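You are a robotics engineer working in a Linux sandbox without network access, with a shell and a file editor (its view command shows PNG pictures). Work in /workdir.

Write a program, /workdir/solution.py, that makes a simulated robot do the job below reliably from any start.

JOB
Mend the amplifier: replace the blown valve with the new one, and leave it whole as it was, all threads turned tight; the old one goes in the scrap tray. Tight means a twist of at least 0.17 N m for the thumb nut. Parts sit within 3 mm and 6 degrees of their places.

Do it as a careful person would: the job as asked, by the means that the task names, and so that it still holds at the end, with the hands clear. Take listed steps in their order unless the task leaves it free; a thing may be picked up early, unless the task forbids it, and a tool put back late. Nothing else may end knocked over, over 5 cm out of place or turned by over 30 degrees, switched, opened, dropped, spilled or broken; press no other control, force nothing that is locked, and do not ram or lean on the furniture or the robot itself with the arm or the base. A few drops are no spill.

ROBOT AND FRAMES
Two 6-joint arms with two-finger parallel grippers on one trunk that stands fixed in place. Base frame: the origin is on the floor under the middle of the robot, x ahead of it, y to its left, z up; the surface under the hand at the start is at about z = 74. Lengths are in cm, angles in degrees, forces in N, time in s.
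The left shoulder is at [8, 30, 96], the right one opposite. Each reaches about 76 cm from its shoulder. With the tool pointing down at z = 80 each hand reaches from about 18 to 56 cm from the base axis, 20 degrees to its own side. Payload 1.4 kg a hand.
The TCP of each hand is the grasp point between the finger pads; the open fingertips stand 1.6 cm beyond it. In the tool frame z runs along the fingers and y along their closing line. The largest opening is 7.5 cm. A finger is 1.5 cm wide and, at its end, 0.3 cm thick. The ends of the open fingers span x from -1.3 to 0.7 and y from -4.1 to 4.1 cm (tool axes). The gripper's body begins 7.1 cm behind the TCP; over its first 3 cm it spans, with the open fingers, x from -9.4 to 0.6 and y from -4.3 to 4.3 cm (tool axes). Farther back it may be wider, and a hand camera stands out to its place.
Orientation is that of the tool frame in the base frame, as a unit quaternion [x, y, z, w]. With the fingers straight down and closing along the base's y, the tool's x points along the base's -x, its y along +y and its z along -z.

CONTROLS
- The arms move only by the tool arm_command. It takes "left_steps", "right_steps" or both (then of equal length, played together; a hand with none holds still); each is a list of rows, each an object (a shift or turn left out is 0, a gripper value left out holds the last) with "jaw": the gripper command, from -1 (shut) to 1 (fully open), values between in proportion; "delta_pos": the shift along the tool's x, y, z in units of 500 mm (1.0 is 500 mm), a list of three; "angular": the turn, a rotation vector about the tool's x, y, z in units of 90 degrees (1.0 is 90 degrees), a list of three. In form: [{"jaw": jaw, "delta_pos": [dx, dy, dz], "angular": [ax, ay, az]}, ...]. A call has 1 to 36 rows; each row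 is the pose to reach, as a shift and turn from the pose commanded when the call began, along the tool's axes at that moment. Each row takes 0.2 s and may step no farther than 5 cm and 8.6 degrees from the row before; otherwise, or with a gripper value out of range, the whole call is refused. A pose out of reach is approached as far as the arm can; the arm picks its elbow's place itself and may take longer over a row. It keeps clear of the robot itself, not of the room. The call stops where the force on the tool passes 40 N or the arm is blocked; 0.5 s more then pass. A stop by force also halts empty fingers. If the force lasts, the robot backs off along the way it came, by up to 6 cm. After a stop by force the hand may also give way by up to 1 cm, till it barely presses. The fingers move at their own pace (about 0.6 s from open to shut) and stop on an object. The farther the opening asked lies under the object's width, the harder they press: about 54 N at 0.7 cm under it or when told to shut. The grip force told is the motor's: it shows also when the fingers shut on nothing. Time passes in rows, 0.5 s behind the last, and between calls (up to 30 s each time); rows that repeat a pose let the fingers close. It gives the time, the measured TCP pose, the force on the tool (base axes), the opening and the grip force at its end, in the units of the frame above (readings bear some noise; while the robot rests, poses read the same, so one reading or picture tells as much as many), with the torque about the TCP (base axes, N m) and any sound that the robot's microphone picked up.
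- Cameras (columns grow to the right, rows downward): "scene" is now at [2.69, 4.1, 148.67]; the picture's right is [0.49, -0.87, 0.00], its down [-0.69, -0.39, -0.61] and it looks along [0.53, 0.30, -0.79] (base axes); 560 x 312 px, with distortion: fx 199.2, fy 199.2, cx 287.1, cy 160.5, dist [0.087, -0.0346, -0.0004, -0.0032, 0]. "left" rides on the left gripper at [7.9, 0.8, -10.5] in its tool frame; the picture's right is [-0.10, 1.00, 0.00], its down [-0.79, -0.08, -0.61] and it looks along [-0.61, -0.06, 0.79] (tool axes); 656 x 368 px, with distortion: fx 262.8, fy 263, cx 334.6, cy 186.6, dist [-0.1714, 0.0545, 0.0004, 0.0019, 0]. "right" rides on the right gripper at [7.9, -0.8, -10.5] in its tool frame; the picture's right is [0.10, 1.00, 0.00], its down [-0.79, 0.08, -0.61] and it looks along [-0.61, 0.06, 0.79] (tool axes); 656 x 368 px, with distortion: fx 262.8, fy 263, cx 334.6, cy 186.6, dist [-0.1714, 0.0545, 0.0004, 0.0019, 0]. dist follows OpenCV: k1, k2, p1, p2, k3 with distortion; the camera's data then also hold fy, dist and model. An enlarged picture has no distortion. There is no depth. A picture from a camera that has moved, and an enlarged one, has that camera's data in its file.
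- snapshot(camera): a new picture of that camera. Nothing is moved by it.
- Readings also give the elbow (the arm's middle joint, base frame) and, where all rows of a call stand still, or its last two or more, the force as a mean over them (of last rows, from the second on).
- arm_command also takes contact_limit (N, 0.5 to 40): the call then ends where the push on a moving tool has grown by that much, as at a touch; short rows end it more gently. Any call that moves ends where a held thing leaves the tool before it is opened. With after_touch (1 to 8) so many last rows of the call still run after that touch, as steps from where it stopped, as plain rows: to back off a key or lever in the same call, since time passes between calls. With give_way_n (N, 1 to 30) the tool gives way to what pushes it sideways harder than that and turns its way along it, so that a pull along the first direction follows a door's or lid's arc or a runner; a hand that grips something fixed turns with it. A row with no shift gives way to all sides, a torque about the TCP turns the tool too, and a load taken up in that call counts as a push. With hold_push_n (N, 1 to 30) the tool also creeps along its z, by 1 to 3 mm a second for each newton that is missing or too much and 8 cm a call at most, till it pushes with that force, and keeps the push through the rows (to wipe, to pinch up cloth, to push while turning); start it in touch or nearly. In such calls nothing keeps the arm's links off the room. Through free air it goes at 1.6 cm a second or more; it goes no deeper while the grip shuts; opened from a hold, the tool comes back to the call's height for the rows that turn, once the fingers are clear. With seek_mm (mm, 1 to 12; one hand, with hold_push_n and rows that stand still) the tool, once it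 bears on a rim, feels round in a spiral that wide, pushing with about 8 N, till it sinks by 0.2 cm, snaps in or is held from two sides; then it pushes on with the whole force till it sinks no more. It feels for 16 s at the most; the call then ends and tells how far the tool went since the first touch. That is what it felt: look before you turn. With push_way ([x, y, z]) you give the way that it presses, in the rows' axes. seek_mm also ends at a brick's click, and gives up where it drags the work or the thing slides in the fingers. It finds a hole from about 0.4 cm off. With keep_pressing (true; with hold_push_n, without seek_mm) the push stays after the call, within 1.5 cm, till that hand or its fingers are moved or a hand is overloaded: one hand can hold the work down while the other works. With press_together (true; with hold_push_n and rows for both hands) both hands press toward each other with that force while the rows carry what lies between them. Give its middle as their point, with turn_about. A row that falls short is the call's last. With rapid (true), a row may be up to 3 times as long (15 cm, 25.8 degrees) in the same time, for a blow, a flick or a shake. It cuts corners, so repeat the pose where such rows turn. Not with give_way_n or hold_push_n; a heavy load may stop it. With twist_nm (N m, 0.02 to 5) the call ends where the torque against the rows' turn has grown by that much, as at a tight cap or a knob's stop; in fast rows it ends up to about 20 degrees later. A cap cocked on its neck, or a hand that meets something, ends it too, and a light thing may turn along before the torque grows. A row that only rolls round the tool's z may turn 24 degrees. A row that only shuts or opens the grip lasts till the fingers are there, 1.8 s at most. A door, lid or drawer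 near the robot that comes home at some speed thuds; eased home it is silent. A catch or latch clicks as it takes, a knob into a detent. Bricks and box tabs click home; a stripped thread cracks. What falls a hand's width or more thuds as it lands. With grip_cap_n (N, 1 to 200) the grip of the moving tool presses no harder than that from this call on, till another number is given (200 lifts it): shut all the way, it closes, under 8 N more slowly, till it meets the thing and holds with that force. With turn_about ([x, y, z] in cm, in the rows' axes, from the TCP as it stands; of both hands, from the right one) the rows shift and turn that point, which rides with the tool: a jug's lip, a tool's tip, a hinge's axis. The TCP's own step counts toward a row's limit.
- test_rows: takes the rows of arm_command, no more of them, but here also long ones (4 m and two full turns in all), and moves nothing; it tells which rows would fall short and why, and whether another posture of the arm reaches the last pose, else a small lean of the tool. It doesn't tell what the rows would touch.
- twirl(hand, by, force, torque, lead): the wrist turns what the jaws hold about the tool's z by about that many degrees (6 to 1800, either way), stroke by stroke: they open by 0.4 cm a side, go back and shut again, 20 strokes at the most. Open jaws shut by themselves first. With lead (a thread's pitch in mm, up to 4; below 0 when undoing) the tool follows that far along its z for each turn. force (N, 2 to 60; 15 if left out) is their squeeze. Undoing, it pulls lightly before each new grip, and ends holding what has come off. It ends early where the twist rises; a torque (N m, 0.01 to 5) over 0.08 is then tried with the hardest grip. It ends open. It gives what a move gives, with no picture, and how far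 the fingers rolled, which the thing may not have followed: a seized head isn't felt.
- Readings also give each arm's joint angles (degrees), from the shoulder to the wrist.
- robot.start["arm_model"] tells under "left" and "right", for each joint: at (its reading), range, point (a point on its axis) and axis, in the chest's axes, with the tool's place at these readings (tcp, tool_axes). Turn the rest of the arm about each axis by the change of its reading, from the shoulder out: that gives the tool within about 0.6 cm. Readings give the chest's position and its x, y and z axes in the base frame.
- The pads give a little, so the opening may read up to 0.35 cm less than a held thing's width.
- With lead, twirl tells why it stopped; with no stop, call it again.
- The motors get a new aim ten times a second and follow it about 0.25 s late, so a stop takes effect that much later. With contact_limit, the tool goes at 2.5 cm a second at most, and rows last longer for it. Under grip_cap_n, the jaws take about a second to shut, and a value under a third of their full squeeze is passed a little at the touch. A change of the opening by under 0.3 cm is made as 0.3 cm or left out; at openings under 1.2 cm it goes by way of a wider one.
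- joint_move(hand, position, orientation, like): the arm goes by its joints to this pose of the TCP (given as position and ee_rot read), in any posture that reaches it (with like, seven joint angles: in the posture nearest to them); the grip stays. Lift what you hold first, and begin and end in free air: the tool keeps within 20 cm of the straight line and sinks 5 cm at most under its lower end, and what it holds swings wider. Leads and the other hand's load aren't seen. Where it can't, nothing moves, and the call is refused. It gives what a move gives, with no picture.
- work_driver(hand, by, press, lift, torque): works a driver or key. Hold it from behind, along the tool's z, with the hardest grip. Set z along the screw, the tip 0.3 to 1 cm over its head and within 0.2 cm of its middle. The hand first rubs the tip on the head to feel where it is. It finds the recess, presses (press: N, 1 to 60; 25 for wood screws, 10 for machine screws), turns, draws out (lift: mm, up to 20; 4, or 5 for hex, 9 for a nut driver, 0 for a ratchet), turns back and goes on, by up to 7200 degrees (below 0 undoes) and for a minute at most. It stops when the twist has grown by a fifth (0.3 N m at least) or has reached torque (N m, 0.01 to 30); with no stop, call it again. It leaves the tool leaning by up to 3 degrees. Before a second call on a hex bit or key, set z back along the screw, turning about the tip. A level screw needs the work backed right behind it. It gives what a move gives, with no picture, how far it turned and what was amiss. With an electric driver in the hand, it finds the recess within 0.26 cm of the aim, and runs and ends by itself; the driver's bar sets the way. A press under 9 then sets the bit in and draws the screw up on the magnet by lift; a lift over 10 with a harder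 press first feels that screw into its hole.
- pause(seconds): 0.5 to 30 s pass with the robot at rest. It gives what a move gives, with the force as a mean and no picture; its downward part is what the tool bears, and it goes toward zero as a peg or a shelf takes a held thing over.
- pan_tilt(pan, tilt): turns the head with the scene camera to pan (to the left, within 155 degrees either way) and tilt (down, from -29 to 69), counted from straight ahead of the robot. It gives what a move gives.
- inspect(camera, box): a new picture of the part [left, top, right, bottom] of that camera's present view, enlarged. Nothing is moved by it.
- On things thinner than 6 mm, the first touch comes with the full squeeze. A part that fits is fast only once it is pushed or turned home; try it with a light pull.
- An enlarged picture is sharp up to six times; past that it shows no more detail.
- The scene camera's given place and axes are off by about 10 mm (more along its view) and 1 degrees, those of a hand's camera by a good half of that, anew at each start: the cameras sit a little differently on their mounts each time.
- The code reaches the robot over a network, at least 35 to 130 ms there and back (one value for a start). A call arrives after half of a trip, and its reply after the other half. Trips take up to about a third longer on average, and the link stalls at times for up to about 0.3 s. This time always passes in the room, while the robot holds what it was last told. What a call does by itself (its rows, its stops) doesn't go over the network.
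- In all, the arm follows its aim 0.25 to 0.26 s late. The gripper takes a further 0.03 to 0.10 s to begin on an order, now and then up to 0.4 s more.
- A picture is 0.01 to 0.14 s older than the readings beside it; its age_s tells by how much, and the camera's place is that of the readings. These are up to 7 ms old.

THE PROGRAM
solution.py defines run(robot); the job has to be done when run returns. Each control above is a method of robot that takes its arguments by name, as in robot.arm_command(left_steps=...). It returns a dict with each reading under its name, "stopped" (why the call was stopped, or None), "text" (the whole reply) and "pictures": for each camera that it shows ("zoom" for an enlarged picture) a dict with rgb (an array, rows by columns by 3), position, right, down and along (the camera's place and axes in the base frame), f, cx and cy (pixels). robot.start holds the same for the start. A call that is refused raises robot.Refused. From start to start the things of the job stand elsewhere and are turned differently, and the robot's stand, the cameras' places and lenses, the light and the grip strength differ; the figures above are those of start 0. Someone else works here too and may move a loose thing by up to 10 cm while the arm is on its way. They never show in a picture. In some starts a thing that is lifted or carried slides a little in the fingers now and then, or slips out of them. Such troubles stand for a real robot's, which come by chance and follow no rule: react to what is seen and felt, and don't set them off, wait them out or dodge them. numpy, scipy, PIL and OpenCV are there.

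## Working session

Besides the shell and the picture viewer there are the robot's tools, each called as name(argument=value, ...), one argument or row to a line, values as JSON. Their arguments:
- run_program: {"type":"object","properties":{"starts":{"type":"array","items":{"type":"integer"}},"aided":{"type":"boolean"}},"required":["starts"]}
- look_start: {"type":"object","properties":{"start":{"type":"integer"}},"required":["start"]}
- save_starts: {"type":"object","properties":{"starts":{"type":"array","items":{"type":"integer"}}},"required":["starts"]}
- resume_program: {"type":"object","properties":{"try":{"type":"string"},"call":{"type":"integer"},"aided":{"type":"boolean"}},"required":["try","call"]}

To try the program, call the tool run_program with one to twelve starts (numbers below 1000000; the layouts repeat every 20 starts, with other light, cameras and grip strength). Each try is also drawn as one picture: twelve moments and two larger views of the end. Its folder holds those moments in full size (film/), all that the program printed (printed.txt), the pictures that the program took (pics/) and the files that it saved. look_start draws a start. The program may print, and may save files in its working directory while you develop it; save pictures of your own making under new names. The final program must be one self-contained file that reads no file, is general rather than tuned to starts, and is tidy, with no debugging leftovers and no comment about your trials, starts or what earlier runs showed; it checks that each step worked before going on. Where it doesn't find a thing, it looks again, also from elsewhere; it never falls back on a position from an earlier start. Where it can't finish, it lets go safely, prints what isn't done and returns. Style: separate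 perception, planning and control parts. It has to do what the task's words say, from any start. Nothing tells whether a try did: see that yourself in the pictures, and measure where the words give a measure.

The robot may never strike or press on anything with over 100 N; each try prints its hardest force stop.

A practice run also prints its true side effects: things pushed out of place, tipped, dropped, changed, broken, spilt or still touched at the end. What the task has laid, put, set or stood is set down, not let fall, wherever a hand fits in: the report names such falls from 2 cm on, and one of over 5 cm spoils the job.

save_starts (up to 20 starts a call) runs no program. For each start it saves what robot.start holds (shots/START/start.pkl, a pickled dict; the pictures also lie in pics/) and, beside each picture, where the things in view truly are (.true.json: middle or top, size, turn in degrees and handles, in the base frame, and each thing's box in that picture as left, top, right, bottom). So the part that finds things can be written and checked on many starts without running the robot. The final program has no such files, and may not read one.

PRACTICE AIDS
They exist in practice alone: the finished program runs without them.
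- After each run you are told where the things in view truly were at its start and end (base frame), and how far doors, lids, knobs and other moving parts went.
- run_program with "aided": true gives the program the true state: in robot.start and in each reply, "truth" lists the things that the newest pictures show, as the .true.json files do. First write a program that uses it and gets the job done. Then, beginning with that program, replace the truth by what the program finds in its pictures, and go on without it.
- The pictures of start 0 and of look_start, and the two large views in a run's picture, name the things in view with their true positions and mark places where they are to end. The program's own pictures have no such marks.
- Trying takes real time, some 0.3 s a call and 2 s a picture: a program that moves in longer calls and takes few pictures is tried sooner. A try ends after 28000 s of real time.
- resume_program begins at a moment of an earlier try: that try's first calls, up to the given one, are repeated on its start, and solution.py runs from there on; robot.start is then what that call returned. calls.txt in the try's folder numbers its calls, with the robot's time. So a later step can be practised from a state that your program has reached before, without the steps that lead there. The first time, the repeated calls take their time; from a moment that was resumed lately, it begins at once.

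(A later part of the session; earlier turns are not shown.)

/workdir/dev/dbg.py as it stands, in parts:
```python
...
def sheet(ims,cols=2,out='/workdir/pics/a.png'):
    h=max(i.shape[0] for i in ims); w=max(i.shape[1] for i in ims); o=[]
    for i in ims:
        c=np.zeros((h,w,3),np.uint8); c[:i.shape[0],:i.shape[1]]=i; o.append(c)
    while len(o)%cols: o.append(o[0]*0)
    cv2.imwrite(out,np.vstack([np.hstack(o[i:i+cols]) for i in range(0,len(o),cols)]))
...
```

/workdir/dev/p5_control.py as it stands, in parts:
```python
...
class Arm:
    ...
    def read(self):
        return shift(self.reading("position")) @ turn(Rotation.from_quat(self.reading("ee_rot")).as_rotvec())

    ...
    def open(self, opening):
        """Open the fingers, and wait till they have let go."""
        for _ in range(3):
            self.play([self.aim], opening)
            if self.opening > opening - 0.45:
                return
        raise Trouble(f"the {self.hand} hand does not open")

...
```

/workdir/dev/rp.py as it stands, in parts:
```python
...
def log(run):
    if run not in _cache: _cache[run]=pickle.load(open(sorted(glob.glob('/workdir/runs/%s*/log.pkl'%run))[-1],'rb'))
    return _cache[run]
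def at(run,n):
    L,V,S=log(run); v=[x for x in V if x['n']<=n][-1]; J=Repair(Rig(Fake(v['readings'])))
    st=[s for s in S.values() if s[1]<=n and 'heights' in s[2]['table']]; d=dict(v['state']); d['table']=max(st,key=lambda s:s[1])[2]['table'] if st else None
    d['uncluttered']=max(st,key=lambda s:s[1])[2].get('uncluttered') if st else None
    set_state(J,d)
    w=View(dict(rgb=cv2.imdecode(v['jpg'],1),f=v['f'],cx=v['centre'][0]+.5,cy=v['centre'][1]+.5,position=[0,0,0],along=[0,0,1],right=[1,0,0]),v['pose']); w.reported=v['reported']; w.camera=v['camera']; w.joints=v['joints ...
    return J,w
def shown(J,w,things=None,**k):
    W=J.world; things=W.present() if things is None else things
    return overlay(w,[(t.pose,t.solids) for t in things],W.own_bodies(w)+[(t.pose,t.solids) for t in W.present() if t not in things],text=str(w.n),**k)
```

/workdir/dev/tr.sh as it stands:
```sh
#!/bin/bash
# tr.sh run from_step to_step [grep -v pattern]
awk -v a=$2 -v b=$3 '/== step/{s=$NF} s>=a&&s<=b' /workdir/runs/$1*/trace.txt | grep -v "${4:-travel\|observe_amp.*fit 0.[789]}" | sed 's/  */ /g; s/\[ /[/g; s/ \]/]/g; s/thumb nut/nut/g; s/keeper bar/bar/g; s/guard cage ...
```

run_program(
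  starts=[44,54,42,48],
  aided=true,
)

```text
start 44: the program ran to its end; ended at 1009 s after 745 calls; force stops 1, the hardest at 51 N; side effects: none; picture: runs/031_start44/film.png
truly, at the start (base frame, cm): valve amplifier middle [47.0, -12.7, 82.6], turned -173.0 degrees; guard cage middle [46.6, -9.0, 85.7], turned -173.0 degrees; new valve middle [42.4, -36.1, 75.6], turned -168.0 degrees; valve shield middle [46.6, -9.0, 83.8], turned -173.0 degrees; thumb nut middle [53.4, -8.2, 90.6], turned -173.0 degrees; thumb nut middle [39.8, -9.7, 90.6], turned -173.0 degrees; scrap tray top [22.6, -30.8, 74.4], turned 45.0 degrees; valve stand middle [32.9, -40.2, 74.9], turned -135.0 degrees; scrap tray middle [22.6, -30.8, 75.5], turned -135.0 degrees; leaflet middle [67.1, -39.8, 87.3], turned -142.0 degrees; black jack socket middle [15.2, -57.9, 74.7], turned -135.0 degrees; white jack socket middle [11.2, -53.4, 74.7], turned -135.0 degrees; red potentiometer middle [11.0, -62.2, 75.7], turned -135.0 degrees; blue potentiometer middle [6.7, -57.9, 75.7], turned -135.0 degrees
truly, at the end (base frame, cm): valve amplifier middle [47.0, -12.7, 82.6], turned -173.0 degrees; keeper bar middle [46.6, -9.0, 88.6], turned -173.0 degrees; guard cage middle [48.4, 6.4, 80.3], turned -136.0 degrees; valve shield middle [46.6, -9.0, 83.8], turned -173.0 degrees; thumb nut middle [52.0, -27.9, 74.6], turned -169.0 degrees; thumb nut middle [27.5, -18.0, 74.6], turned -100.0 degrees; blown valve middle [22.2, -31.2, 76.0], turned 4.0 degrees; scrap tray top [22.6, -30.8, 74.4], turned 45.0 degrees; black jack socket middle [15.2, -57.9, 74.7], turned -135.0 degrees; valve stand middle [32.9, -40.2, 74.9], turned -135.0 degrees; foot switch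 middle [8.3, -69.4, 76.0], turned -135.0 degrees; yellow potentiometer middle [2.5, -53.7, 75.7], turned -135.0 degrees; circuit board middle [0.7, -61.8, 75.6], turned -135.0 degrees; parts rest middle [0.7, -61.8, 74.6], turned -135.0 degrees; scrap tray middle [22.6, -30.8, 75.5], turned -135.0 degrees; leaflet middle [13.1, -89.5, 87.3], turned -135.0 degrees
While fitting the new valve: the new valve does not go on.
While fitting the keeper bar: the right arm was stopped (stopped in row 1 (right hand): the force on the tool passed its limit at 51 N (the readings are from after the stop); the commanded pose is now the measured one).
While fitting the guard cage: the amplifier is not where it was.
While fitting the guard cage: the amplifier is not where it was.
While fitting the guard cage: the amplifier is not where it was.
While fitting the guard cage: the amplifier is not where it was.
While fitting the guard cage: the amplifier is not where it was.
While fitting the guard cage: the amplifier is not where it was.
undone: ['fitting the guard cage', 'tightening a thumb nut', 'tightening a thumb nut', 'checking the amplifier'] time 1008.7

start 54: the program ran to its end; ended at 598 s after 405 calls; force stops 0; side effects: none; picture: runs/031_start54/film.png
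truly, at the start (base frame, cm): valve amplifier middle [49.1, 7.7, 82.6], turned -109.0 degrees; guard cage middle [45.5, 9.0, 85.7], turned -109.0 degrees; new valve middle [65.2, 1.6, 75.6], turned -99.0 degrees; valve shield middle [45.5, 9.0, 83.8], turned -109.0 degrees; thumb nut middle [47.8, 15.4, 90.6], turned -109.0 degrees; thumb nut middle [43.3, 2.6, 90.6], turned -109.0 degrees; scrap tray top [52.7, -15.8, 74.4], turned 90.0 degrees; transistor middle [48.7, -46.2, 74.7], turned -90.0 degrees; scrap tray middle [52.7, -15.8, 75.5], turned -90.0 degrees; yellow potentiometer middle [54.7, -46.2, 75.7], turned -90.0 degrees; pedal battery middle [47.7, -53.2, 74.8], turned -90.0 degrees; circuit board middle [59.2, -53.2, 75.6], turned -90.0 degrees; valve stand middle [66.7, -15.2, 74.9], turned -90.0 degrees; parts rest middle [59.2, -53.2, 74.6], turned -90.0 degrees; pedal base middle [59.2, -64.0, 75.0], turned -90.0 degrees
truly, at the end (base frame, cm): valve amplifier middle [49.1, 7.7, 82.6], turned -109.0 degrees; keeper bar middle [50.3, -28.6, 74.4], turned -180.0 degrees; guard cage middle [49.6, 32.6, 80.3], turned -31.0 degrees; valve shield middle [45.5, 9.0, 83.8], turned -110.0 degrees; thumb nut middle [43.3, 27.5, 74.6], turned -85.0 degrees; thumb nut middle [41.3, 23.6, 74.6], turned -39.0 degrees; blown valve middle [50.1, -15.8, 76.0], turned 179.0 degrees; scrap tray top [52.7, -15.8, 74.4], turned 90.0 degrees; pedal battery middle [47.7, -53.2, 74.8], turned -90.0 degrees; transistor middle [48.7, -46.2, 74.7], turned -90.0 degrees; yellow potentiometer middle [54.7, -46.2, 75.7], turned -90.0 degrees; transistor middle [54.7, -40.0, 74.7], turned -90.0 degrees; circuit board middle [59.2, -53.2, 75.6], turned -90.0 degrees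; parts rest middle [59.2, -53.2, 74.6], turned -90.0 degrees
While fitting the keeper bar: found no way to get at the keeper bar.
While fitting the keeper bar: found no way to get at the keeper bar.
While fitting the keeper bar: found no way to get at the keeper bar.
While fitting the keeper bar: found no way to get at the keeper bar.
While fitting the keeper bar: found no way to get at the keeper bar.
While fitting the keeper bar: found no way to get at the keeper bar.
undone: ['fitting the keeper bar', 'fitting the guard cage', 'tightening a thumb nut', 'tightening a thumb nut', 'checking the amplifier'] time 597.5

start 42: the program ran to its end; ended at 980 s after 641 calls; force stops 0; side effects: none; picture: runs/031_start42/film.png
truly, at the start (base frame, cm): valve amplifier middle [50.6, 18.9, 82.6], turned -100.0 degrees; guard cage middle [46.8, 19.6, 85.7], turned -100.0 degrees; new valve middle [63.1, -8.2, 75.5], turned -149.0 degrees; valve shield middle [46.8, 19.6, 83.8], turned -100.0 degrees; thumb nut middle [48.0, 26.3, 90.6], turned -100.0 degrees; thumb nut middle [45.6, 12.9, 90.6], turned -100.0 degrees; scrap tray top [42.7, -10.8, 74.4], turned 90.0 degrees; transistor middle [44.7, -35.0, 74.7], turned -90.0 degrees; transistor middle [38.7, -41.2, 74.7], turned -90.0 degrees; yellow potentiometer middle [44.7, -41.2, 75.7], turned -90.0 degrees; white jack socket middle [50.7, -34.8, 74.7], turned -90.0 degrees; blue potentiometer middle [50.7, -41.2, 75.7], turned -90.0 degrees; black jack socket middle [56.7, -35.2, 74.7], turned -90.0 degrees; pedal battery middle [37.7, -48.2, 74.8], turned -90.0 degrees; scrap tray middle [42.7, -10.8, 75.5], turned -90.0 degrees; circuit board middle [49.2, -48.2, 75.6], turned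 -90.0 degrees
truly, at the end (base frame, cm): valve amplifier middle [50.6, 18.9, 82.6], turned -100.0 degrees; guard cage middle [46.9, 19.7, 85.7], turned -101.0 degrees; valve shield middle [46.8, 19.6, 83.8], turned -101.0 degrees; thumb nut middle [48.0, 26.3, 90.6], turned 142.0 degrees; thumb nut middle [45.6, 12.9, 90.6], turned -145.0 degrees; blown valve middle [42.7, -11.4, 76.0], turned -26.0 degrees; scrap tray top [42.7, -10.8, 74.4], turned 90.0 degrees; pedal battery middle [37.7, -48.2, 74.8], turned -90.0 degrees; yellow potentiometer middle [44.7, -41.2, 75.7], turned -90.0 degrees; circuit board middle [49.2, -48.2, 75.6], turned -90.0 degrees; pedal base middle [49.2, -59.0, 75.0], turned -90.0 degrees; parts rest middle [49.2, -48.2, 74.6], turned -90.0 degrees; pedal cover middle [49.2, -69.8, 75.5], turned -90.0 degrees; blue potentiometer middle [50.7, -41.2, 75.7], turned -90.0 degrees; white jack socket middle [50.7, -34.8, 74.7], turned -90.0 degrees; red potentiometer middle [56.7, -41.2, 75.7], turned -90.0 degrees
undone: [] time 979.1

start 48: the program ran to its end; ended at 1083 s after 753 calls; force stops 0; side effects: none; picture: runs/031_start48/film.png
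truly, at the start (base frame, cm): valve amplifier middle [48.5, 28.4, 82.6], turned -79.0 degrees; guard cage middle [44.8, 27.7, 85.7], turned -79.0 degrees; new valve middle [62.8, 9.4, 75.6], turned -177.0 degrees; valve shield middle [44.8, 27.7, 83.8], turned -79.0 degrees; thumb nut middle [46.0, 21.0, 90.6], turned -79.0 degrees; scrap tray top [47.7, -5.8, 74.4], turned 90.0 degrees; transistor middle [43.7, -36.2, 74.7], turned -90.0 degrees; transistor middle [49.7, -30.0, 74.7], turned -90.0 degrees; yellow potentiometer middle [49.7, -36.2, 75.7], turned -90.0 degrees; pedal battery middle [42.7, -43.2, 74.8], turned -90.0 degrees; white jack socket middle [55.7, -29.8, 74.7], turned -90.0 degrees; blue potentiometer middle [55.7, -36.2, 75.7], turned -90.0 degrees; circuit board middle [54.2, -43.2, 75.6], turned -90.0 degrees; parts rest middle [54.2, -43.2, 74.6], turned -90.0 degrees; black jack socket middle [61.7, -30.2, 74.7], turned -90.0 degrees; red potentiometer middle [61.7, -36.2, 75.7], turned -90.0 degrees
truly, at the end (base frame, cm): valve amplifier middle [48.5, 28.4, 82.6], turned -79.0 degrees; guard cage middle [44.8, 27.7, 85.7], turned -80.0 degrees; valve shield middle [44.8, 27.7, 83.8], turned -80.0 degrees; thumb nut middle [43.6, 34.3, 90.6], turned 162.0 degrees; thumb nut middle [46.0, 21.0, 90.6], turned 118.0 degrees; blown valve middle [48.2, -5.5, 76.0], turned -29.0 degrees; scrap tray top [47.7, -5.8, 74.4], turned 90.0 degrees; pedal battery middle [42.7, -43.2, 74.8], turned -90.0 degrees; pedal base middle [54.2, -54.0, 75.0], turned -90.0 degrees; pedal cover middle [54.2, -64.8, 75.5], turned -90.0 degrees; yellow potentiometer middle [49.7, -36.2, 75.7], turned -90.0 degrees; circuit board middle [54.2, -43.2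, 75.6], turned -90.0 degrees; parts rest middle [54.2, -43.2, 74.6], turned -90.0 degrees
undone: [] time 1082.4
```

```bash
cd /workdir/dev; W=190 ./tr.sh 031_start44 7 10 'travel\|fit_resting\|fit_gripped' | head -120
```

```text
 305 437.5 == step 7
 305 437.5 fit_part(new)
 305 437.5 bring(new, ., None)
 305 437.5 transfer(new, .) -> r37>l1 cost 23.1 
 305 437.5 grasp(new, r37, @[47.1 -34.8 75.7])
 307 442.2 sight(new, right) -> new at [43.42 -35.67 75.48] err [1.02 0.43 -0.12] tilt 92.1/92 
 312 447.5 close 25 width 3.08 grip 23.5
 312 447.5 -> True new at [43.42 -35.67 75.48] err [1.02 0.53 -0.12] tilt 92.1/92 
 312 447.5 lift(right, new)
 314 450.0 -> new at [43.17 -35.58 79.53] err [1.07 0.62 -0.07] tilt 91.4/91 
 314 450.0 transfer(new, .) -> r37>l1 cost 19.8 
 314 450.0 hand_over(new, r37, l1)
 315 450.0 sight_load(right, new) -> new at [43.22 -35.64 79.41] err [1.12 0.56 -0.19] tilt 91.0/91 
 325 470.9 close 25 width 2.79 grip 21.3
 327 473.6 transfer(new, .) -> l1 cost 5.6 
 328 478.8 mate(left, new, @[47.2 -8.3 79.4])
 330 482.8 observe_amplifier(view330) -> fit 0.84/306 
 331 482.8 sight_load(left, new) -> new at [46.78 -8.35 91.01] err [0.48 0.75 -0.09] tilt 4.2/3 
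 336 489.0 lower (1.75,2.35) -> [0.14 0.02 1.9] F [-0.3 -0.4 0.1] [([46.6, -9.1, 85.3], 1)]
 337 489.0 observe_amplifier(view337) -> fit 0.84/344 
 343 494.5 missed([0. 0.], [-0.47 0.42]) -> None 
 349 500.4 missed([0. 0.], [-0.25 0.36]) -> None 
 355 506.3 missed([0. -0.08], [-0.04 -0.05]) -> None 
 360 511.4 missed([0.25 0.17], [-0.28 0.86]) -> None 
 366 517.4 missed([0.25 -0.17], [0.09 0.07]) -> None 
 369 521.2 missed([-0.33 -0.08], [-0.78 0.54]) -> None 
 375 527.3 missed([-0.08 -0.33], [-0.5 0.16]) -> None 
 381 533.2 missed([0.17 0.33], [-0.3 0.97]) -> None 
 387 539.3 missed([0.17 -0.33], [-0.06 -0.08]) -> None 
 393 545.3 missed([0.42 0.], [-0.01 0.67]) -> None 
 396 549.0 missed([-0.33 -0.25], [-0.8 0.28]) -> None 
 402 555.2 missed([0.17 0.33], [-0.22 0.84]) -> None 
 406 559.7 missed([0.33 -0.25], [0.16 -0.06]) -> None 
 412 565.7 missed([-0.17 -0.42], [-0.56 0.16]) -> None 
 418 571.6 !! TROUBLE the new does not go on
 418 571.6 recover(new)
 418 571.6 back_off()
 420 574.5 survey((amplifier), ())
 424 575.5 observe_amplifier(view424) -> fit 0.85/240 
 429 586.1 fit_part(new)
 429 586.1 bring(new, ., None)
 429 586.1 transfer(new, .) -> l1 cost 6.3 
 429 586.1 mate(left, new, @[47.1 -8.2 79.4])
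 432 596.3 observe_amplifier(view432) -> fit 0.84/244 
 433 596.3 sight_load(left, new) -> new at [46.35 -8.09 90.88] err [0.15 0.81 0.08] tilt 0.5/1 
 438 602.9 lower (1.75,2.35) -> [0.18 0.12 1.85] F [-0.1 0. 1.] [([46.8, -9.2, 85.1], 1)]
 439 602.9 observe_amplifier(view439) -> fit 0.78/267 
 445 608.6 missed([0. 0.], [-0.54 0.68]) -> None 
 451 614.6 missed([0. 0.], [-0.52 0.61]) -> None 
 457 620.6 missed([0. 0.], [-0.44 0.61]) -> None 
 463 626.6 missed([0. -0.17], [-0.41 0.34]) -> None 
 469 632.5 missed([0.08 0.17], [-0.55 0.95]) -> None 
 475 638.6 missed([-0.25 -0.08], [-0.45 0.24]) -> None 
 478 642.3 missed([0.25 -0.08], [0. 0.36]) -> None 
 484 648.5 missed([-0.08 -0.25], [-0.32 0.17]) -> None 
 488 652.9 missed([0.33 0.], [-0.08 0.6]) -> None 
 494 658.8 missed([0.08 -0.33], [-0.28 0.21]) -> None 
 497 662.4 missed([0.33 0.17], [-0.07 0.7]) -> None 
 503 668.5 missed([-0.25 -0.25], [-0.6 0.17]) -> None 
 506 672.2 missed([0.25 -0.25], [0.41 -0.16]) -> None 
 511 677.2 missed([-0.25 -0.25], [-0.95 0.52]) -> None 
 518 684.6 lower (-0.60,0.68) -> [0.44 -0.13 0.38] F [-0.1 1.1 2.6] [([46.6, -9.0, 83.6], 0)]
 519 685.6 -> new at [47.07 -8.12 83.42] err [0.47 0.78 -0.18] tilt 0.0/0 
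 522 688.6 release(left, new, amplifier) -> new at [47.07 -8.12 83.42] err [0.47 0.78 -0.18] tilt 0.0/0 
 522 688.6 pressing(new) -> (r0,@[47.1 -8.1 79.4]) 
 522 688.6 grasp(new, r0, @[47.1 -8.1 79.4])
 525 697.6 observe_amplifier(view525) -> fit 0.85/347 
 532 705.2 close 25 width 2.79 grip 22.8
 532 705.2 -> True new at [47.05 -8.12 83.42] err [0.45 0.78 -0.18] tilt 0.0/0 
 532 705.2 press_home(right, new)
 533 706.5 close 40 width 2.78 grip 35.2
 534 708.2 push 12 moved [0.2 0.04 -0.14] [-0.11 -0.1 -0.12] F [1.3 0. 12.4]
 535 710.0 push 21 moved [0.57 0.44 -0.07] [-0.12 -0.2 -0.22] F [-1.4 -1.4 19.9]
 536 711.7 heard snap
 536 711.7 push 27 moved [0.83 0.84 -0.22] [-0.32 -0.33 -0.53] F [-1.5 0.2 24.6]
 537 713.5 push 0 moved [0.29 -0.05 -0.05] [-0.01 -0.02 -0.13] F [-0.2 0.3 -0.1]
 540 716.5 release(right, new, amplifier) -> new at [47.05 -8.12 83.42] err [0.45 0.88 -0.08] tilt 0.0/0 
 540 716.5 check_seated(right, new)
 541 716.5 observe_amplifier(view541) -> fit 0.87/344 
 542 716.5 fit_seated(view542, new) -> fit 0.90/140 
 542 716.5 == step 8
 542 716.5 fit_part(shield)
 542 716.5 bring(shield, ., r38)
 542 716.5 transfer(shield, .) -> r38 cost -3.1 
 542 716.5 grasp(shield, r38, @[39.8 -49.1 74.])
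 544 721.4 sight(shield, right) -> shield at [39.82 -48.88 78.38] err [1.22 0.52 -0.02] tilt 0.5/0 
 548 726.3 close 30 width 3.99 grip 27.8
 548 726.3 -> True shield at [39.82 -48.88 78.38] err [1.22 0.52 -0.02] tilt 0.5/0 
 548 726.3 lift(right, shield)
 550 728.8 -> shield at [39.53 -48.77 82.37] err [1.23 0.43 -0.03] tilt 0.8/1 
 550 728.8 transfer(shield, .) -> r38 cost 2.2 
 550 728.8 mate(right, shield, @[47. -8.1 79.3])
 552 735.5 observe_amplifier(view552) -> fit 0.86/143 
 553 735.5 sight_load(right, shield) -> shield at [46.71 -8.42 96.63] err [0.61 0.78 -0.07] tilt 0.6/0 
 561 745.1 lower (3.30,3.90) -> [0.16 0.02 3.55] F [0.1 -0.5 0.4] [([46.3, -9.0, 87.4], 0)]
 562 745.1 observe_amplifier(view562) -> fit 0.86/199 
 566 748.9 lower (1.85,2.45) -> [-0.18 -0.06 2.] F [-0.4 -0.3 1.] [([46.6, -8.9, 85.9], 1)]
 571 754.2 lower (-0.60,0.72) -> [-0.09 -0.11 0.07] F [1. 0.6 4.1] [([46.6, -9.0, 83.9], 1)]
 572 755.2 -> shield at [47.06 -8.13 83.73] err [0.46 0.87 -0.27] tilt 0.0/1 
 572 755.2 press_home(right, shield)
 573 756.5 close 40 width 3.99 grip 35.6
 574 758.2 push 12 moved [0.26 0.48 -0.3] [-0.15 -0.15 -0.22] F [1.1 0.9 12.5]
 575 760.1 push 21 moved [0.53 1.07 -0.59] [-0.43 -0.29 -0.46] F [-0.1 0.3 18.9]
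 576 761.8 heard snap
 576 761.8 push 27 moved [0.78 1.67 -0.89] [-0.55 -0.38 -0.98] F [3.5 1.1 24.2]
 577 763.6 push 0 moved [0.11 -0.13 -0.02] [0.14 -0.06 -0.2] F [-1. -0.2 -1.6]
 580 766.9 release(right, shield, amplifier) -> shield at [47.06 -8.13 83.73] err [0.46 0.87 -0.07] tilt 0.0/0 
 580 766.9 check_seated(right, shield)
 581 766.9 observe_amplifier(view581) -> fit 0.89/284 
 582 766.9 fit_seated(view582, shield) -> fit 0.82/161 
 582 766.9 == step 9
 582 766.9 fit_part(bar)
 582 766.9 bring(bar, ., r20)
 582 766.9 transfer(bar, .) -> r20 cost 4.4 
 582 766.9 grasp(bar, r20, @[26. -13.1 74.])
 584 771.5 sight(bar, right) -> bar at [25.94 -13.11 74.36] err [0.34 0.89 -0.04] tilt 0.2/0 
 591 778.0 !! stopped: stopped in row 1 (right hand): the force on the tool passed its limit at 51 N (the readings are from after the stop); the commanded pose is now the measured one
 591 778.0 !! TROUBLE the right arm was stopped (stopped in row 1 (right hand): the force on the tool passed its limit at 51 N (the readings are from after the stop); the commanded pose is n
 591 778.0 recover(bar)
 591 778.0 back_off()
```

```bash
cd /workdir/dev; cat lg.py; python3 lg.py 031_start44 335 356 left "new valve" | cut -c1-220; python3 lg.py 031_start44 510 519 left "new valve" | cut -c1-220
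```

```text
import pickle,glob,sys,numpy as np
np.set_printoptions(precision=2,suppress=True,linewidth=200)
run,a,b,h=sys.argv[1],int(sys.argv[2]),int(sys.argv[3]),sys.argv[4]; name=sys.argv[5] if len(sys.argv)>5 else None
L=pickle.load(open(glob.glob('/workdir/runs/%s*/log.pkl'%run)[0],'rb')); base=min(s[1] for s in L[2].values()) if 0 not in L[2] else 0; L=L[0]
for i in range(a,b+1):
    n,k,r=L[i-1-base]
    if n!='arm_command': print(i,n); continue
    rows=k.get(h+'_steps') or []
    p=np.array(r[h+'_position'])
    t=[x for x in r.get('truth') or [] if x['name']==name and 'centre' in x]; t=min(t,key=lambda x:np.linalg.norm(p-x['centre'])) if t else None
    print(i,len(rows),'%.1f'%r['time_s'],np.array(rows[-1]['delta_pos'])*50 if rows else '',p,'F',np.array(r[h+'_contact_force']),'T',np.array(r[h+'_torque']),'w',r[h+'_width'],r[h+'_gripper_force'],t and (t['centre'],t['yaw'],t.get('tilt')),r['stopped'] or '',r.get('heard') or '')
335 4 488.0 [0.86 0.03 1.11] [ 46.09 -10.14  89.66] F [ 0.7 -0.2  0.6] T [-0.03  0.03  0.  ] w 2.79 21.9 ([46.6, -9.1, 86.0], -37.0, 1)  
336 2 489.0 [0.42 0.01 0.54] [ 46.09 -10.13  88.97] F [-0.3 -0.4  0.1] T [ 0.04  0.03 -0.02] w 2.79 21.5 ([46.6, -9.1, 85.3], -37.0, 1)  
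337 inspect
338 1 489.9 [ 0.06 -0.01 -0.1 ] [ 46.01 -10.04  88.76] F [ 1.8 -1.9  0.4] T [0.01 0.02 0.  ] w 2.79 21.0 ([46.5, -9.0, 85.1], -37.0, 1)  
339 1 490.7 [-0.12  0.01 -0.02] [46.   -9.97 88.4 ] F [ 1.3 -2.1 -0.2] T [ 0.    0.01 -0.01] w 2.79 21.5 ([46.6, -8.9, 84.8], -37.0, 1)  
340 1 491.4 [-0.34 -0.07 -0.25] [ 45.97 -10.15  88.79] F [ 5.7 -6.1 -1. ] T [-0.03  0.05 -0.11] w 2.79 21.3 ([46.7, -8.9, 85.1], -37.0, 1)  
341 1 492.2 [-0.09  0.1  -0.01] [46.19 -9.95 88.87] F [ 7.  -9.1 -0.2] T [0.03 0.05 0.04] w 2.79 21.3 ([46.7, -8.9, 85.2], -37.0, 1)  
342 1 492.9 [ 0.06 -0.15 -0.01] [ 46.12 -10.13  88.87] F [ 4.6 -4.2  0.9] T [ 0.08  0.08 -0.03] w 2.79 21.3 ([46.8, -9.0, 85.2], -37.0, 2)  
343 5 494.5 [0.86 0.04 1.08] [ 46.46 -10.35  88.36] F [ 1.4 -2.9  1.7] T [ 0.09  0.09 -0.01] w 2.79 21.3 ([47.1, -9.3, 84.7], -37.0, 3)  
344 3 495.6 [-0.78 -0.06 -1.  ] [46.07 -9.92 88.41] F [-1.6  1.7 -1.1] T [ 0.   -0.04  0.01] w 2.79 21.8 ([46.7, -8.8, 84.7], -37.0, 1)  
345 1 496.4 [-0.21 -0.17 -0.19] [ 46.18 -10.23  89.  ] F [-3.   3.3 -1.9] T [-0.09  0.02 -0.03] w 2.79 21.2 ([46.9, -9.0, 85.4], -37.0, 2)  
346 1 497.1 [0.27 0.07 0.09] [ 46.15 -10.07  88.76] F [-3.1  1.9 -2. ] T [ 0.01 -0.12  0.01] w 2.79 21.9 ([46.8, -9.0, 85.1], -37.0, 2)  
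347 1 497.9 [ 0.08 -0.06 -0.02] [ 45.96 -10.13  88.66] F [ 4.6 -4.5  1.7] T [ 0.03  0.03 -0.01] w 2.79 21.2 ([46.7, -8.9, 85.0], -37.0, 1)  
348 1 498.6 [-0.09  0.04 -0.  ] [ 45.98 -10.09  88.62] F [-0.1  0.9 -1.3] T [-0.01 -0.03  0.  ] w 2.79 21.4 ([46.7, -8.9, 85.0], -37.0, 1)  
349 6 500.4 [0.86 0.06 1.1 ] [ 46.25 -10.37  88.35] F [ 1.2 -0.5  0.9] T [ 0.08  0.07 -0.06] w 2.79 21.1 ([47.0, -9.2, 84.7], -37.0, 3)  
350 3 501.5 [-0.84  0.01 -1.13] [45.93 -9.99 88.38] F [-7.4  7.8 -3. ] T [-0.08 -0.09 -0.02] w 2.79 21.4 ([46.6, -8.8, 84.8], -37.0, 1)  
351 1 502.3 [-0.27 -0.02 -0.18] [46.   -9.95 88.67] F [ 0.9 -0.6 -0.9] T [-0.02  0.01  0.03] w 2.79 21.4 ([46.6, -8.8, 85.0], -37.0, 1)  
352 1 503.0 [-0.07 -0.07  0.  ] [ 46.01 -10.14  88.81] F [-5.6  5.4 -2.5] T [-0.07 -0.03 -0.03] w 2.79 21.6 ([46.7, -8.9, 85.2], -37.0, 2)  
353 1 503.8 [0.06 0.09 0.04] [ 46.06 -10.1   88.86] F [-0.7  0.2 -1.2] T [ 0.01  0.   -0.01] w 2.79 21.5 ([46.7, -8.9, 85.2], -37.0, 2)  
354 1 504.5 [0.11 0.04 0.06] [ 46.08 -10.04  88.91] F [ 2.5 -3.9 -1.1] T [0.02 0.   0.04] w 2.79 20.9 ([46.6, -9.0, 85.2], -37.0, 2)  
355 6 506.3 [0.87 0.06 1.1 ] [ 46.07 -10.02  88.18] F [ 1.1 -2.   2.3] T [0.08 0.07 0.03] w 2.79 21.0 ([46.6, -8.9, 84.6], -37.0, 2)  
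356 3 507.4 [-0.68 -0.41 -1.04] [ 45.89 -10.13  88.56] F [-4.2  6.8 -1.7] T [-0.03 -0.07 -0.02] w 2.79 21.7 ([46.6, -8.9, 84.9], -37.0, 1)  
510 1 675.4 [0.18 0.01 0.1 ] [46.63 -9.97 88.27] F [-0.5  0.5  0. ] T [-0.05  0.01  0.01] w 2.79 21.5 ([47.2, -8.8, 84.7], -27.0, 1)  
511 6 677.2 [0.85 0.07 1.12] [ 47.22 -10.51  88.24] F [ 1.1 -1.4  4.2] T [0.12 0.07 0.01] w 2.79 21.2 ([47.9, -9.4, 84.7], -27.0, 3)  
512 4 678.5 [-0.72 -0.74 -1.49] [ 46.29 -10.37  88.32] F [-5.4  6.7 -2.2] T [-0.09 -0.05 -0.03] w 2.79 21.7 ([47.0, -9.0, 84.8], -27.0, 1)  
513 1 679.3 [-0.05 -0.19 -0.25] [ 46.13 -10.61  88.34] F [ 1.8 -1.  -1. ] T [-0.02  0.02 -0.05] w 2.79 21.8 ([46.9, -9.3, 84.7], -27.0, 1)  
514 1 680.0 [-0.12  0.05 -0.19] [ 46.1  -10.62  88.39] F [ 0.7  1.1 -3.9] T [-0.11 -0.08 -0.08] w 2.79 21.2 ([46.8, -9.3, 84.7], -26.0, 1)  
515 1 680.8 [-0.11  0.07 -0.14] [ 46.13 -10.52  88.33] F [ 2.6 -3.1 -0.6] T [-0.02  0.   -0.01] w 2.79 21.2 ([46.8, -9.2, 84.7], -26.0, 1)  
516 1 681.5 [-0.14 -0.03 -0.18] [ 46.24 -10.36  88.5 ] F [  8.5 -12.5   1.1] T [0.12 0.03 0.14] w 2.79 21.5 ([46.7, -9.2, 84.8], -27.0, 1)  
517 6 683.3 [0.84 0.06 1.12] [ 45.97 -10.25  87.68] F [-0.1 -0.3  0.8] T [0.09 0.03 0.01] w 2.79 21.7 ([46.6, -9.0, 84.1], -27.0, 0)  
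518 4 684.6 [0.58 0.04 0.77] [ 45.94 -10.26  87.18] F [-0.1  1.1  2.6] T [0.09 0.14 0.  ] w 2.79 21.2 ([46.6, -9.0, 83.6], -27.0, 0)  
519 2 685.6 [ 0.06  0.15 -0.49] [ 45.89 -10.28  87.22] F [ 1.7 -2.   0.6] T [ 0.08  0.03 -0.04] w 2.79 21.9 ([46.6, -8.9, 83.6], -27.0, 0)  
```

```bash
cd /workdir/dev; W=170 ./tr.sh 031_start44 9 10 'fit_resting\|fit_gripped' | sed -n 7,62p; python3 lg.py 031_start44 584 592 right "keeper bar" | cut -c1-220
```

```text
 584 771.5 sight(bar, right) -> bar at [25.94 -13.11 74.36] err [0.34 0.89 -0.04] tilt 0.2/0 
 591 778.0 !! stopped: stopped in row 1 (right hand): the force on the tool passed its limit at 51 N (the readings are from after the stop); the commanded pose is now the
 591 778.0 !! TROUBLE the right arm was stopped (stopped in row 1 (right hand): the force on the tool passed its limit at 51 N (the readings are from after the stop); the
 591 778.0 recover(bar)
 591 778.0 back_off()
 594 785.7 travel(right, @[23.2 -54.6 102.]) -> None 
 594 785.7 survey((amplifier), ())
 598 786.7 observe_amplifier(view598) -> fit 0.91/362 
 601 788.0 fit_part(bar)
 601 788.0 bring(bar, ., r20)
 601 788.0 transfer(bar, .) -> r20 cost 4.5 
 601 788.0 grasp(bar, r20, @[25.9 -13.1 74.])
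 602 792.6 travel(right, @[25.8 -13.5 80.2], 3.10) -> None 
 603 792.6 sight(bar, right) -> bar at [23.69 -12.9 74.26] err [0.99 2.1 -0.14] tilt 0.8/0 
 603 792.6 -> False bar at [23.69 -12.9 74.26] err [0.99 2.1 -0.14] tilt 0.8/0 
 603 792.6 transfer(bar, .) -> None 
 603 792.6 rescue(bar)
 603 792.6 rescue(bar) -> (right cost 6 open 3.1 pinch [0. -0. 0.9] tilt 1,@[38.3 -59. 75.]) 
 604 794.3 travel(right, @[23.7 -13. 80.2], 3.10) -> None 
 605 794.3 sight(bar, right) -> bar at [22.91 -14.32 74.47] err [0.21 0.68 0.07] tilt 1.1/0 
 605 794.3 -> bar at [22.91 -14.32 74.47] err [0.21 0.68 0.07] tilt 1.1/0 
 605 794.3 transfer(bar, .) -> None 
 605 794.3 rescue(bar)
 605 794.3 rescue(bar) -> (right cost 4 open 3.1 pinch [-0.03 0. 0.9] tilt 6,@[38.1 -58.9 75.]) 
 606 795.8 travel(right, @[23. -14.3 80.4], 3.10) -> None 
 607 795.8 sight(bar, right) -> bar at [22.84 -14.44 74.51] err [0.14 0.56 0.11] tilt 1.3/0 
 611 800.3 close 35 width 1.71 grip 35.4
 614 814.3 travel(right, @[38. -59. 81.3]) -> None 
 615 814.3 sight_load(right, bar) -> bar at [37.74 -59.1 79.54] err [0.94 0.5 0.14] tilt 4.5/6 
 615 814.3 set_down(right, bar, @[38.1 -58.9 75.])
 620 820.6 release(right, bar) -> bar at [38.22 -59.03 75.49] err [0.82 0.17 1.09] tilt 5.8/0 
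 620 820.6 -> bar at [38.22 -59.03 75.49] err [0.82 0.17 1.09] tilt 0.0/0 
 620 820.6 -> bar at [38.22 -59.03 75.49] err [0.82 0.17 1.09] tilt 0.0/0 
 620 820.6 transfer(bar, .) -> r18 cost 10.6 
 620 820.6 grasp(bar, r18, @[38.2 -59. 75.1])
 621 822.0 travel(right, @[38.4 -58.8 81.2], 4.10) -> None 
 622 822.0 sight(bar, right) -> bar at [38.13 -58.92 74.66] err [0.73 0.28 0.26] tilt 0.3/0 
 624 823.1 sight(bar, right) -> bar at [38.13 -58.97 74.57] err [0.73 0.23 0.17] tilt 0.4/0 
 630 829.1 close 35 width 1.71 grip 33.1
 630 829.1 -> True bar at [38.13 -58.97 74.57] err [0.83 0.13 0.17] tilt 0.4/0 
 630 829.1 lift(right, bar)
 633 832.4 -> bar at [38.04 -58.82 78.97] err [0.74 0.28 0.27] tilt 0.5/0 
 633 832.4 transfer(bar, .) -> r18 cost 9.8 
 633 832.4 mate(right, bar, @[47.1 -8.1 88.1])
 635 843.8 travel(right, @[46.7 -8.2 94.8]) -> None 
 636 843.8 observe_amplifier(view636) -> fit 0.83/251 
 637 843.8 sight_load(right, bar) -> bar at [46.71 -7.96 93.65] err [0.51 0.74 0.05] tilt 2.0/2 
 639 846.0 lower (3.50,4.10) -> [0.09 -0.07 3.86] F [1.6 0.7 0.4] [([46.5, -8.9, 92.4], 1)]
 640 846.0 observe_amplifier(view640) -> fit 0.86/237 
 644 849.8 lower (2.20,2.80) -> [0.08 0.02 1.93] F [5.2 3.4 2.5] [([46.5, -9.0, 90.4], 1)]
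 651 860.5 wiggle (1.11,0.30) -> [0.04 0.07 0.28] F [2.5 1.7 -0.2] [([46.6, -9.0, 88.8], 4)]
 652 862.2 lower (-0.60,0.90) -> [0.04 0.08 0.1] F [5.2 2.9 6.3] [([46.6, -9.0, 88.7], 3)]
 653 867.2 wiggle (-0.60,0.30) -> [0.02 -0. 0.07] F [2.1 0.9 4.3] [([46.6, -9.0, 88.7], 2)]
 654 868.3 -> bar at [47.06 -8.16 88.52] err [0.46 0.84 -0.18] tilt 0.0/2 
 657 871.4 release(right, bar, amplifier) -> bar at [47.06 -8.16 88.52] err [0.46 0.84 -0.08] tilt 0.0/0 
 657 871.4 check_seated(right, bar)
584 inspect
585 2 772.6 [0.76 0.02 1.86] [ 25.74 -14.55  78.08] F [-0.9 -0.6  2.8] T [-0.09  0.09  0.07] w 3.1 0.0 ([22.7, -15.0, 74.4], -121.0, 0)  
586 1 773.4 [ 0.12 -0.03  0.25] [ 25.54 -14.76  77.66] F [ 3.3  1.8 -1.2] T [ 0.05 -0.03  0.  ] w 3.1 0.1 ([22.7, -15.0, 74.4], -121.0, 0)  
587 1 774.1 [-0.24 -0.1  -0.04] [ 25.69 -14.65  77.65] F [-1.2  0.6 -0.8] T [ 0.05 -0.01  0.01] w 3.1 0.0 ([22.7, -15.0, 74.4], -121.0, 0)  
588 4 775.5 [ 0.79 -0.01  2.35] [ 25.84 -14.48  76.09] F [-4.8 -4.9 15.9] T [0.13 0.13 0.07] w 3.09 0.1 ([22.7, -15.0, 74.4], -121.0, 0)  
589 1 776.3 [0.37 0.04 0.61] [ 25.9  -14.54  76.07] F [-4.5 -3.1 29.4] T [0.13 0.43 0.12] w 3.1 0.0 ([22.7, -15.0, 74.4], -121.0, 0)  
590 1 777.1 [0.36 0.12 0.59] [ 25.7  -14.61  75.83] F [ -6.  -10.5  35.8] T [0.47 0.24 0.3 ] w 3.1 0.4 ([22.7, -15.0, 74.4], -121.0, 0)  
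591 1 778.0 [ 0.15 -0.01  0.42] [ 25.46 -14.65  76.14] F [ 1.1 -0.1  1.7] T [-0.03  0.08  0.01] w 3.1 0.1 ([22.7, -15.0, 74.4], -121.0, 0) stopped in row 1 (right hand): the force on the tool passed its limit at 51 N (th
592 0 778.7  [ 25.72 -14.48  76.17] F [ 0.3 -0.1  3.7] T [-0.08  0.1  -0.02] w 3.1 0.0 ([22.7, -15.0, 74.4], -121.0, 0)  
```

```bash
cd /workdir/dev; grep -n "def margin" -A14 p4_calib.py; cat > t.py <<'EOF'
exec(open('/workdir/dev/rp.py').read())
L,V,S=log('031_start44')
for n in range(333,346): print(n,L[n-1][2].get('left_joint angles'))
ims=[]
for n in (584,603,605,615):
    J,w=at('031_start44',n); ims.append(shown(J,w,[J.world.bar,J.world.tray]))
sheet([cv2.resize(i,(640,360)) for i in ims],2)
EOF
python3 t.py; W=170 ./tr.sh 031_start44 4 5 'fit_resting\|fit_gripped' | tail -14;  W=170 ./tr.sh 031_start44 6 7 'fit_resting\|fit_gripped' | tail -22
```

```text
64:    def margin(self, hand, tool):
65-        """Degrees to the nearest joint limit; a nearly stretched arm counts as near a limit."""
66-        joints, stretch = solve_arm(hand, shift(-self.state[self.BASE[hand]]) @ tool)
67-        return np.min([limit_margin(joints), limit_margin(joints - self.joint_errors(hand)), 5 * stretch - 1], axis=0)
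68-
69-    def true_camera(self, camera, reported, joints):
70-        if camera == "scene":
71-            return reported @ from_twist(self.state[self.HEAD])
72-        return self.true_tool(camera, reported @ inverse(CAMERA_MOUNT[camera]), joints) @ self.mount[camera]
73-
74-    def camera_jacobian(self, view):
75-        jacobian = np.zeros((6, self.SIZE))
76-        if view.camera == "scene":
77-            jacobian[:, self.HEAD] = adjoint(view.pose)
78-        else:
333 [47.2, 44.3, 0.0, 62.5, 36.9, 103.3, 21.6]
334 [47.3, 44.5, 0.0, 65.1, 33.9, 103.3, 21.4]
335 [47.3, 44.8, 0.0, 66.8, 31.5, 103.3, 21.5]
336 [47.3, 45.1, 0.0, 67.8, 30.2, 103.3, 21.5]
337 None
338 [47.3, 45.1, 0.0, 68.2, 30.1, 103.3, 21.5]
339 [47.4, 45.0, 0.0, 69.3, 28.9, 103.6, 21.6]
340 [47.6, 45.0, 0.0, 68.6, 29.6, 103.8, 21.6]
341 [47.2, 44.9, 0.0, 68.5, 29.7, 103.8, 21.6]
342 [47.3, 45.0, 0.0, 68.5, 29.5, 103.6, 21.6]
343 [47.3, 45.1, 0.0, 70.2, 26.3, 103.6, 21.6]
344 [47.3, 45.0, 0.0, 69.4, 28.8, 103.6, 21.6]
345 [47.5, 45.0, 0.0, 68.2, 29.5, 103.8, 21.5]
 269 379.6 observe_amplifier(view269) -> fit 0.86/301 
 270 379.6 bias [0.04 0. -0.07 -0.17 0.05 0.1] shield at [47.18 -8.31 83.71] err [0.68 0.69 -0.09] tilt 0.0/0
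 270 379.6 lift(right, shield)
 274 386.1 -> shield at [47.12 -8.43 96.43] err [0.72 0.67 -0.07] tilt 0.2/0 
 274 386.1 transfer(shield, .) -> r38 cost 0.6 
 275 392.6 travel(right, @[39.4 -49. 86.9]) -> None 
 276 392.6 sight_load(right, shield) -> shield at [40.03 -49.05 83.5] err [1.33 0.45 -0.1] tilt 0.0/1 
 276 392.6 set_down(right, shield, @[40. -49. 74.4])
 282 399.8 release(right, shield) -> shield at [39.9 -49.06 78.34] err [1.3 0.34 -0.06] tilt 0.1/0 
 282 399.8 -> shield at [39.9 -49.06 78.34] err [1.3 0.34 -0.06] tilt 0.0/0 
 283 399.8 sight(shield, right) -> shield at [39.8 -49.03 78.4] err [1.2 0.37 -0.] tilt 0.4/0 
 283 399.8 stand_up(shield)
 283 399.8 stand_up(nut)
 283 399.8 stand_up(nut)
 511 677.2 missed([-0.25 -0.25], [-0.95 0.52]) -> None 
 518 684.6 lower (-0.60,0.68) -> [0.44 -0.13 0.38] F [-0.1 1.1 2.6] [([46.6, -9.0, 83.6], 0)]
 519 685.6 -> new at [47.07 -8.12 83.42] err [0.47 0.78 -0.18] tilt 0.0/0 
 522 688.6 release(left, new, amplifier) -> new at [47.07 -8.12 83.42] err [0.47 0.78 -0.18] tilt 0.0/0 
 522 688.6 pressing(new) -> (r0,@[47.1 -8.1 79.4]) 
 522 688.6 grasp(new, r0, @[47.1 -8.1 79.4])
 523 693.8 travel(left, @[23.2 54.6 102.]) -> None 
 524 697.6 travel(right, @[46.8 -8.2 90.3], 5.35) -> None 
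 525 697.6 observe_amplifier(view525) -> fit 0.85/347 
 532 705.2 close 25 width 2.79 grip 22.8
 532 705.2 -> True new at [47.05 -8.12 83.42] err [0.45 0.78 -0.18] tilt 0.0/0 
 532 705.2 press_home(right, new)
 533 706.5 close 40 width 2.78 grip 35.2
 534 708.2 push 12 moved [0.2 0.04 -0.14] [-0.11 -0.1 -0.12] F [1.3 0. 12.4]
 535 710.0 push 21 moved [0.57 0.44 -0.07] [-0.12 -0.2 -0.22] F [-1.4 -1.4 19.9]
 536 711.7 heard snap
 536 711.7 push 27 moved [0.83 0.84 -0.22] [-0.32 -0.33 -0.53] F [-1.5 0.2 24.6]
 537 713.5 push 0 moved [0.29 -0.05 -0.05] [-0.01 -0.02 -0.13] F [-0.2 0.3 -0.1]
 540 716.5 release(right, new, amplifier) -> new at [47.05 -8.12 83.42] err [0.45 0.88 -0.08] tilt 0.0/0 
 540 716.5 check_seated(right, new)
 541 716.5 observe_amplifier(view541) -> fit 0.87/344 
 542 716.5 fit_seated(view542, new) -> fit 0.90/140 
```

View /workdir/pics/a.png

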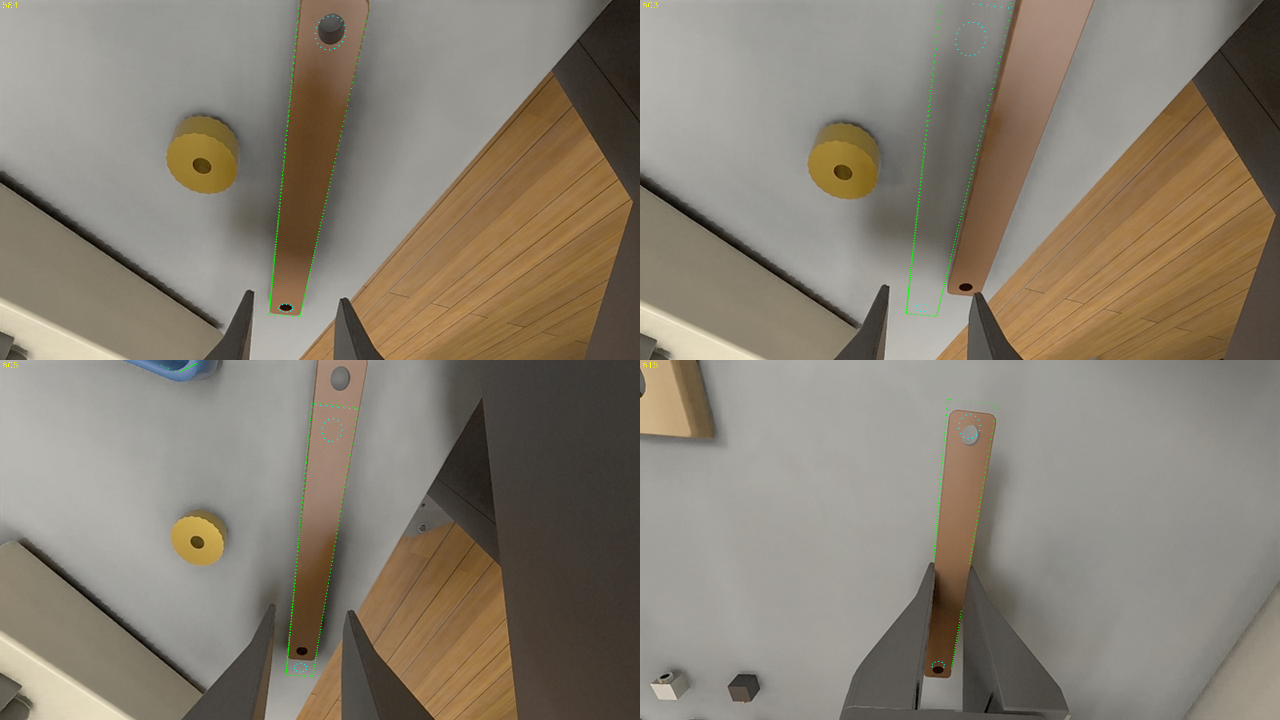

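```bash
cd /workdir/dev; W=170 ./tr.sh 031_start44 10 11 'fit_resting\|fit_gripped' | head -24; W=170 ./tr.sh 031_start54 9 10 | head; grep -n "TROUBLE\|survey" ../runs/031_start54/trace.txt | head -8;  W=170 ./tr.sh 031_start54 4 5 | tail -22 | grep -v observe
```

```text
 659 871.4 == step 10
 659 871.4 fit_part(cage)
 659 871.4 bring(cage, ., r15)
 659 871.4 transfer(cage, .) -> r15 cost -1.4 
 659 871.4 grasp(cage, r15, @[49.8 8.8 74.1])
 660 873.9 travel(right, @[49.4 8.2 91.1], 3.75) -> None 
 661 873.9 sight(cage, right) -> cage at [49.68 8.76 80.35] err [0.28 1.46 0.05] tilt 0.9/0 
 667 879.7 close 200 width 1.36 grip 60.5
 667 879.7 -> True cage at [49.68 8.76 80.35] err [0.28 1.46 0.05] tilt 0.9/0 
 667 879.7 lift(right, cage)
 670 883.1 -> cage at [49.73 8.34 84.63] err [0.53 1.34 0.13] tilt 0.8/1 
 670 883.1 transfer(cage, .) -> r15 cost 3.5 
 670 883.1 mate(right, cage, @[47. -8.2 79.3])
 671 887.8 travel(right, @[46.4 -8.3 105.3]) -> None 
 672 887.8 observe_amplifier(view672) -> None 
 672 887.8 !! TROUBLE the amplifier is not where it was
 672 887.8 recover(cage)
 672 887.8 back_off()
 674 889.6 survey((amplifier), ())
 678 890.7 observe_amplifier(view678) -> fit 0.93/249 
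 679 898.9 travel(right, @[23.2 -54.6 102.]) -> None 
 682 900.0 fit_part(cage)
 682 900.0 bring(cage, ., r15)
 682 900.0 transfer(cage, .) -> r15 cost 3.5 
 355 561.1 == step 9
 355 561.1 fit_part(bar)
 355 561.1 bring(bar, ., r23)
 355 561.1 transfer(bar, .) -> None 
 355 561.1 rescue(bar)
 355 561.1 rescue(bar) -> None 
 355 561.1 !! TROUBLE found no way to get at the bar
 355 561.1 recover(bar)
 355 561.1 back_off()
 358 567.5 survey((amplifier), ())
10:  10   10.6   survey((amplifier))
31:  31   49.0   survey((amplifier,scrap tray,new valve), (valve stand))
321: 355  561.1       !! TROUBLE found no way to get at the keeper bar
325: 358  567.5   survey((amplifier), ())
332: 365  570.3       !! TROUBLE found no way to get at the keeper bar
335: 367  573.1   survey((amplifier), ())
342: 374  576.0       !! TROUBLE found no way to get at the keeper bar
345: 376  578.8   survey((amplifier), ())
 214 348.9 transfer(shield, .) -> l16 cost 2.0 
 214 348.9 bring(shield, .)
 214 348.9 transfer(shield, .) -> l16 cost 2.0 
 214 348.9 grasp(shield, l16, @[44.6 9.3 79.4])
 224 364.5 close 30 width 3.89 grip 31.2
 224 364.5 -> True shield at [44.63 9.27 83.78] err [-0.87 0.27 -0.02] tilt 0.0/0 
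 226 364.5 fit_gripped(view226, shield, 0.25, 2.50) -> fit 0.86/168 
 226 364.5 bias [0. -0.05 0.06 0.15 0.06 -0.04] shield at [44.63 9.27 83.78] err [-0.87 0.27 -0.02] tilt 0.0/0
 226 364.5 lift(left, shield)
 227 366.5 heard pop
 230 371.2 -> shield at [44.6 9.06 96.65] err [-0.9 0.16 -0.05] tilt 0.2/0 
 230 371.2 transfer(shield, .) -> l16 cost 0.6 
 232 376.8 fit_gripped(view232, shield, 0.25, 2.50) -> fit 0.90/166 
 232 376.8 sight_load(left, shield) -> shield at [57.02 38.99 83.73] err [-1.18 0.99 -0.17] tilt 0.6/0 
 232 376.8 set_down(left, shield, @[57. 39. 74.4])
 238 385.1 release(left, shield) -> shield at [56.93 38.99 78.24] err [-1.17 0.99 -0.16] tilt 0.3/0 
 238 385.1 -> shield at [56.93 38.99 78.24] err [-1.17 0.99 -0.16] tilt 0.0/0 
 239 385.1 fit_resting(view239, shield, @[56.9 39. 73.8], 0.60, 4) -> fit 0.80/168 
 239 385.1 sight(shield, left) -> shield at [56.97 38.99 78.27] err [-1.13 0.99 -0.13] tilt 0.9/0 
 239 385.1 stand_up(shield)
 239 385.1 stand_up(nut)
 239 385.1 stand_up(nut)
```

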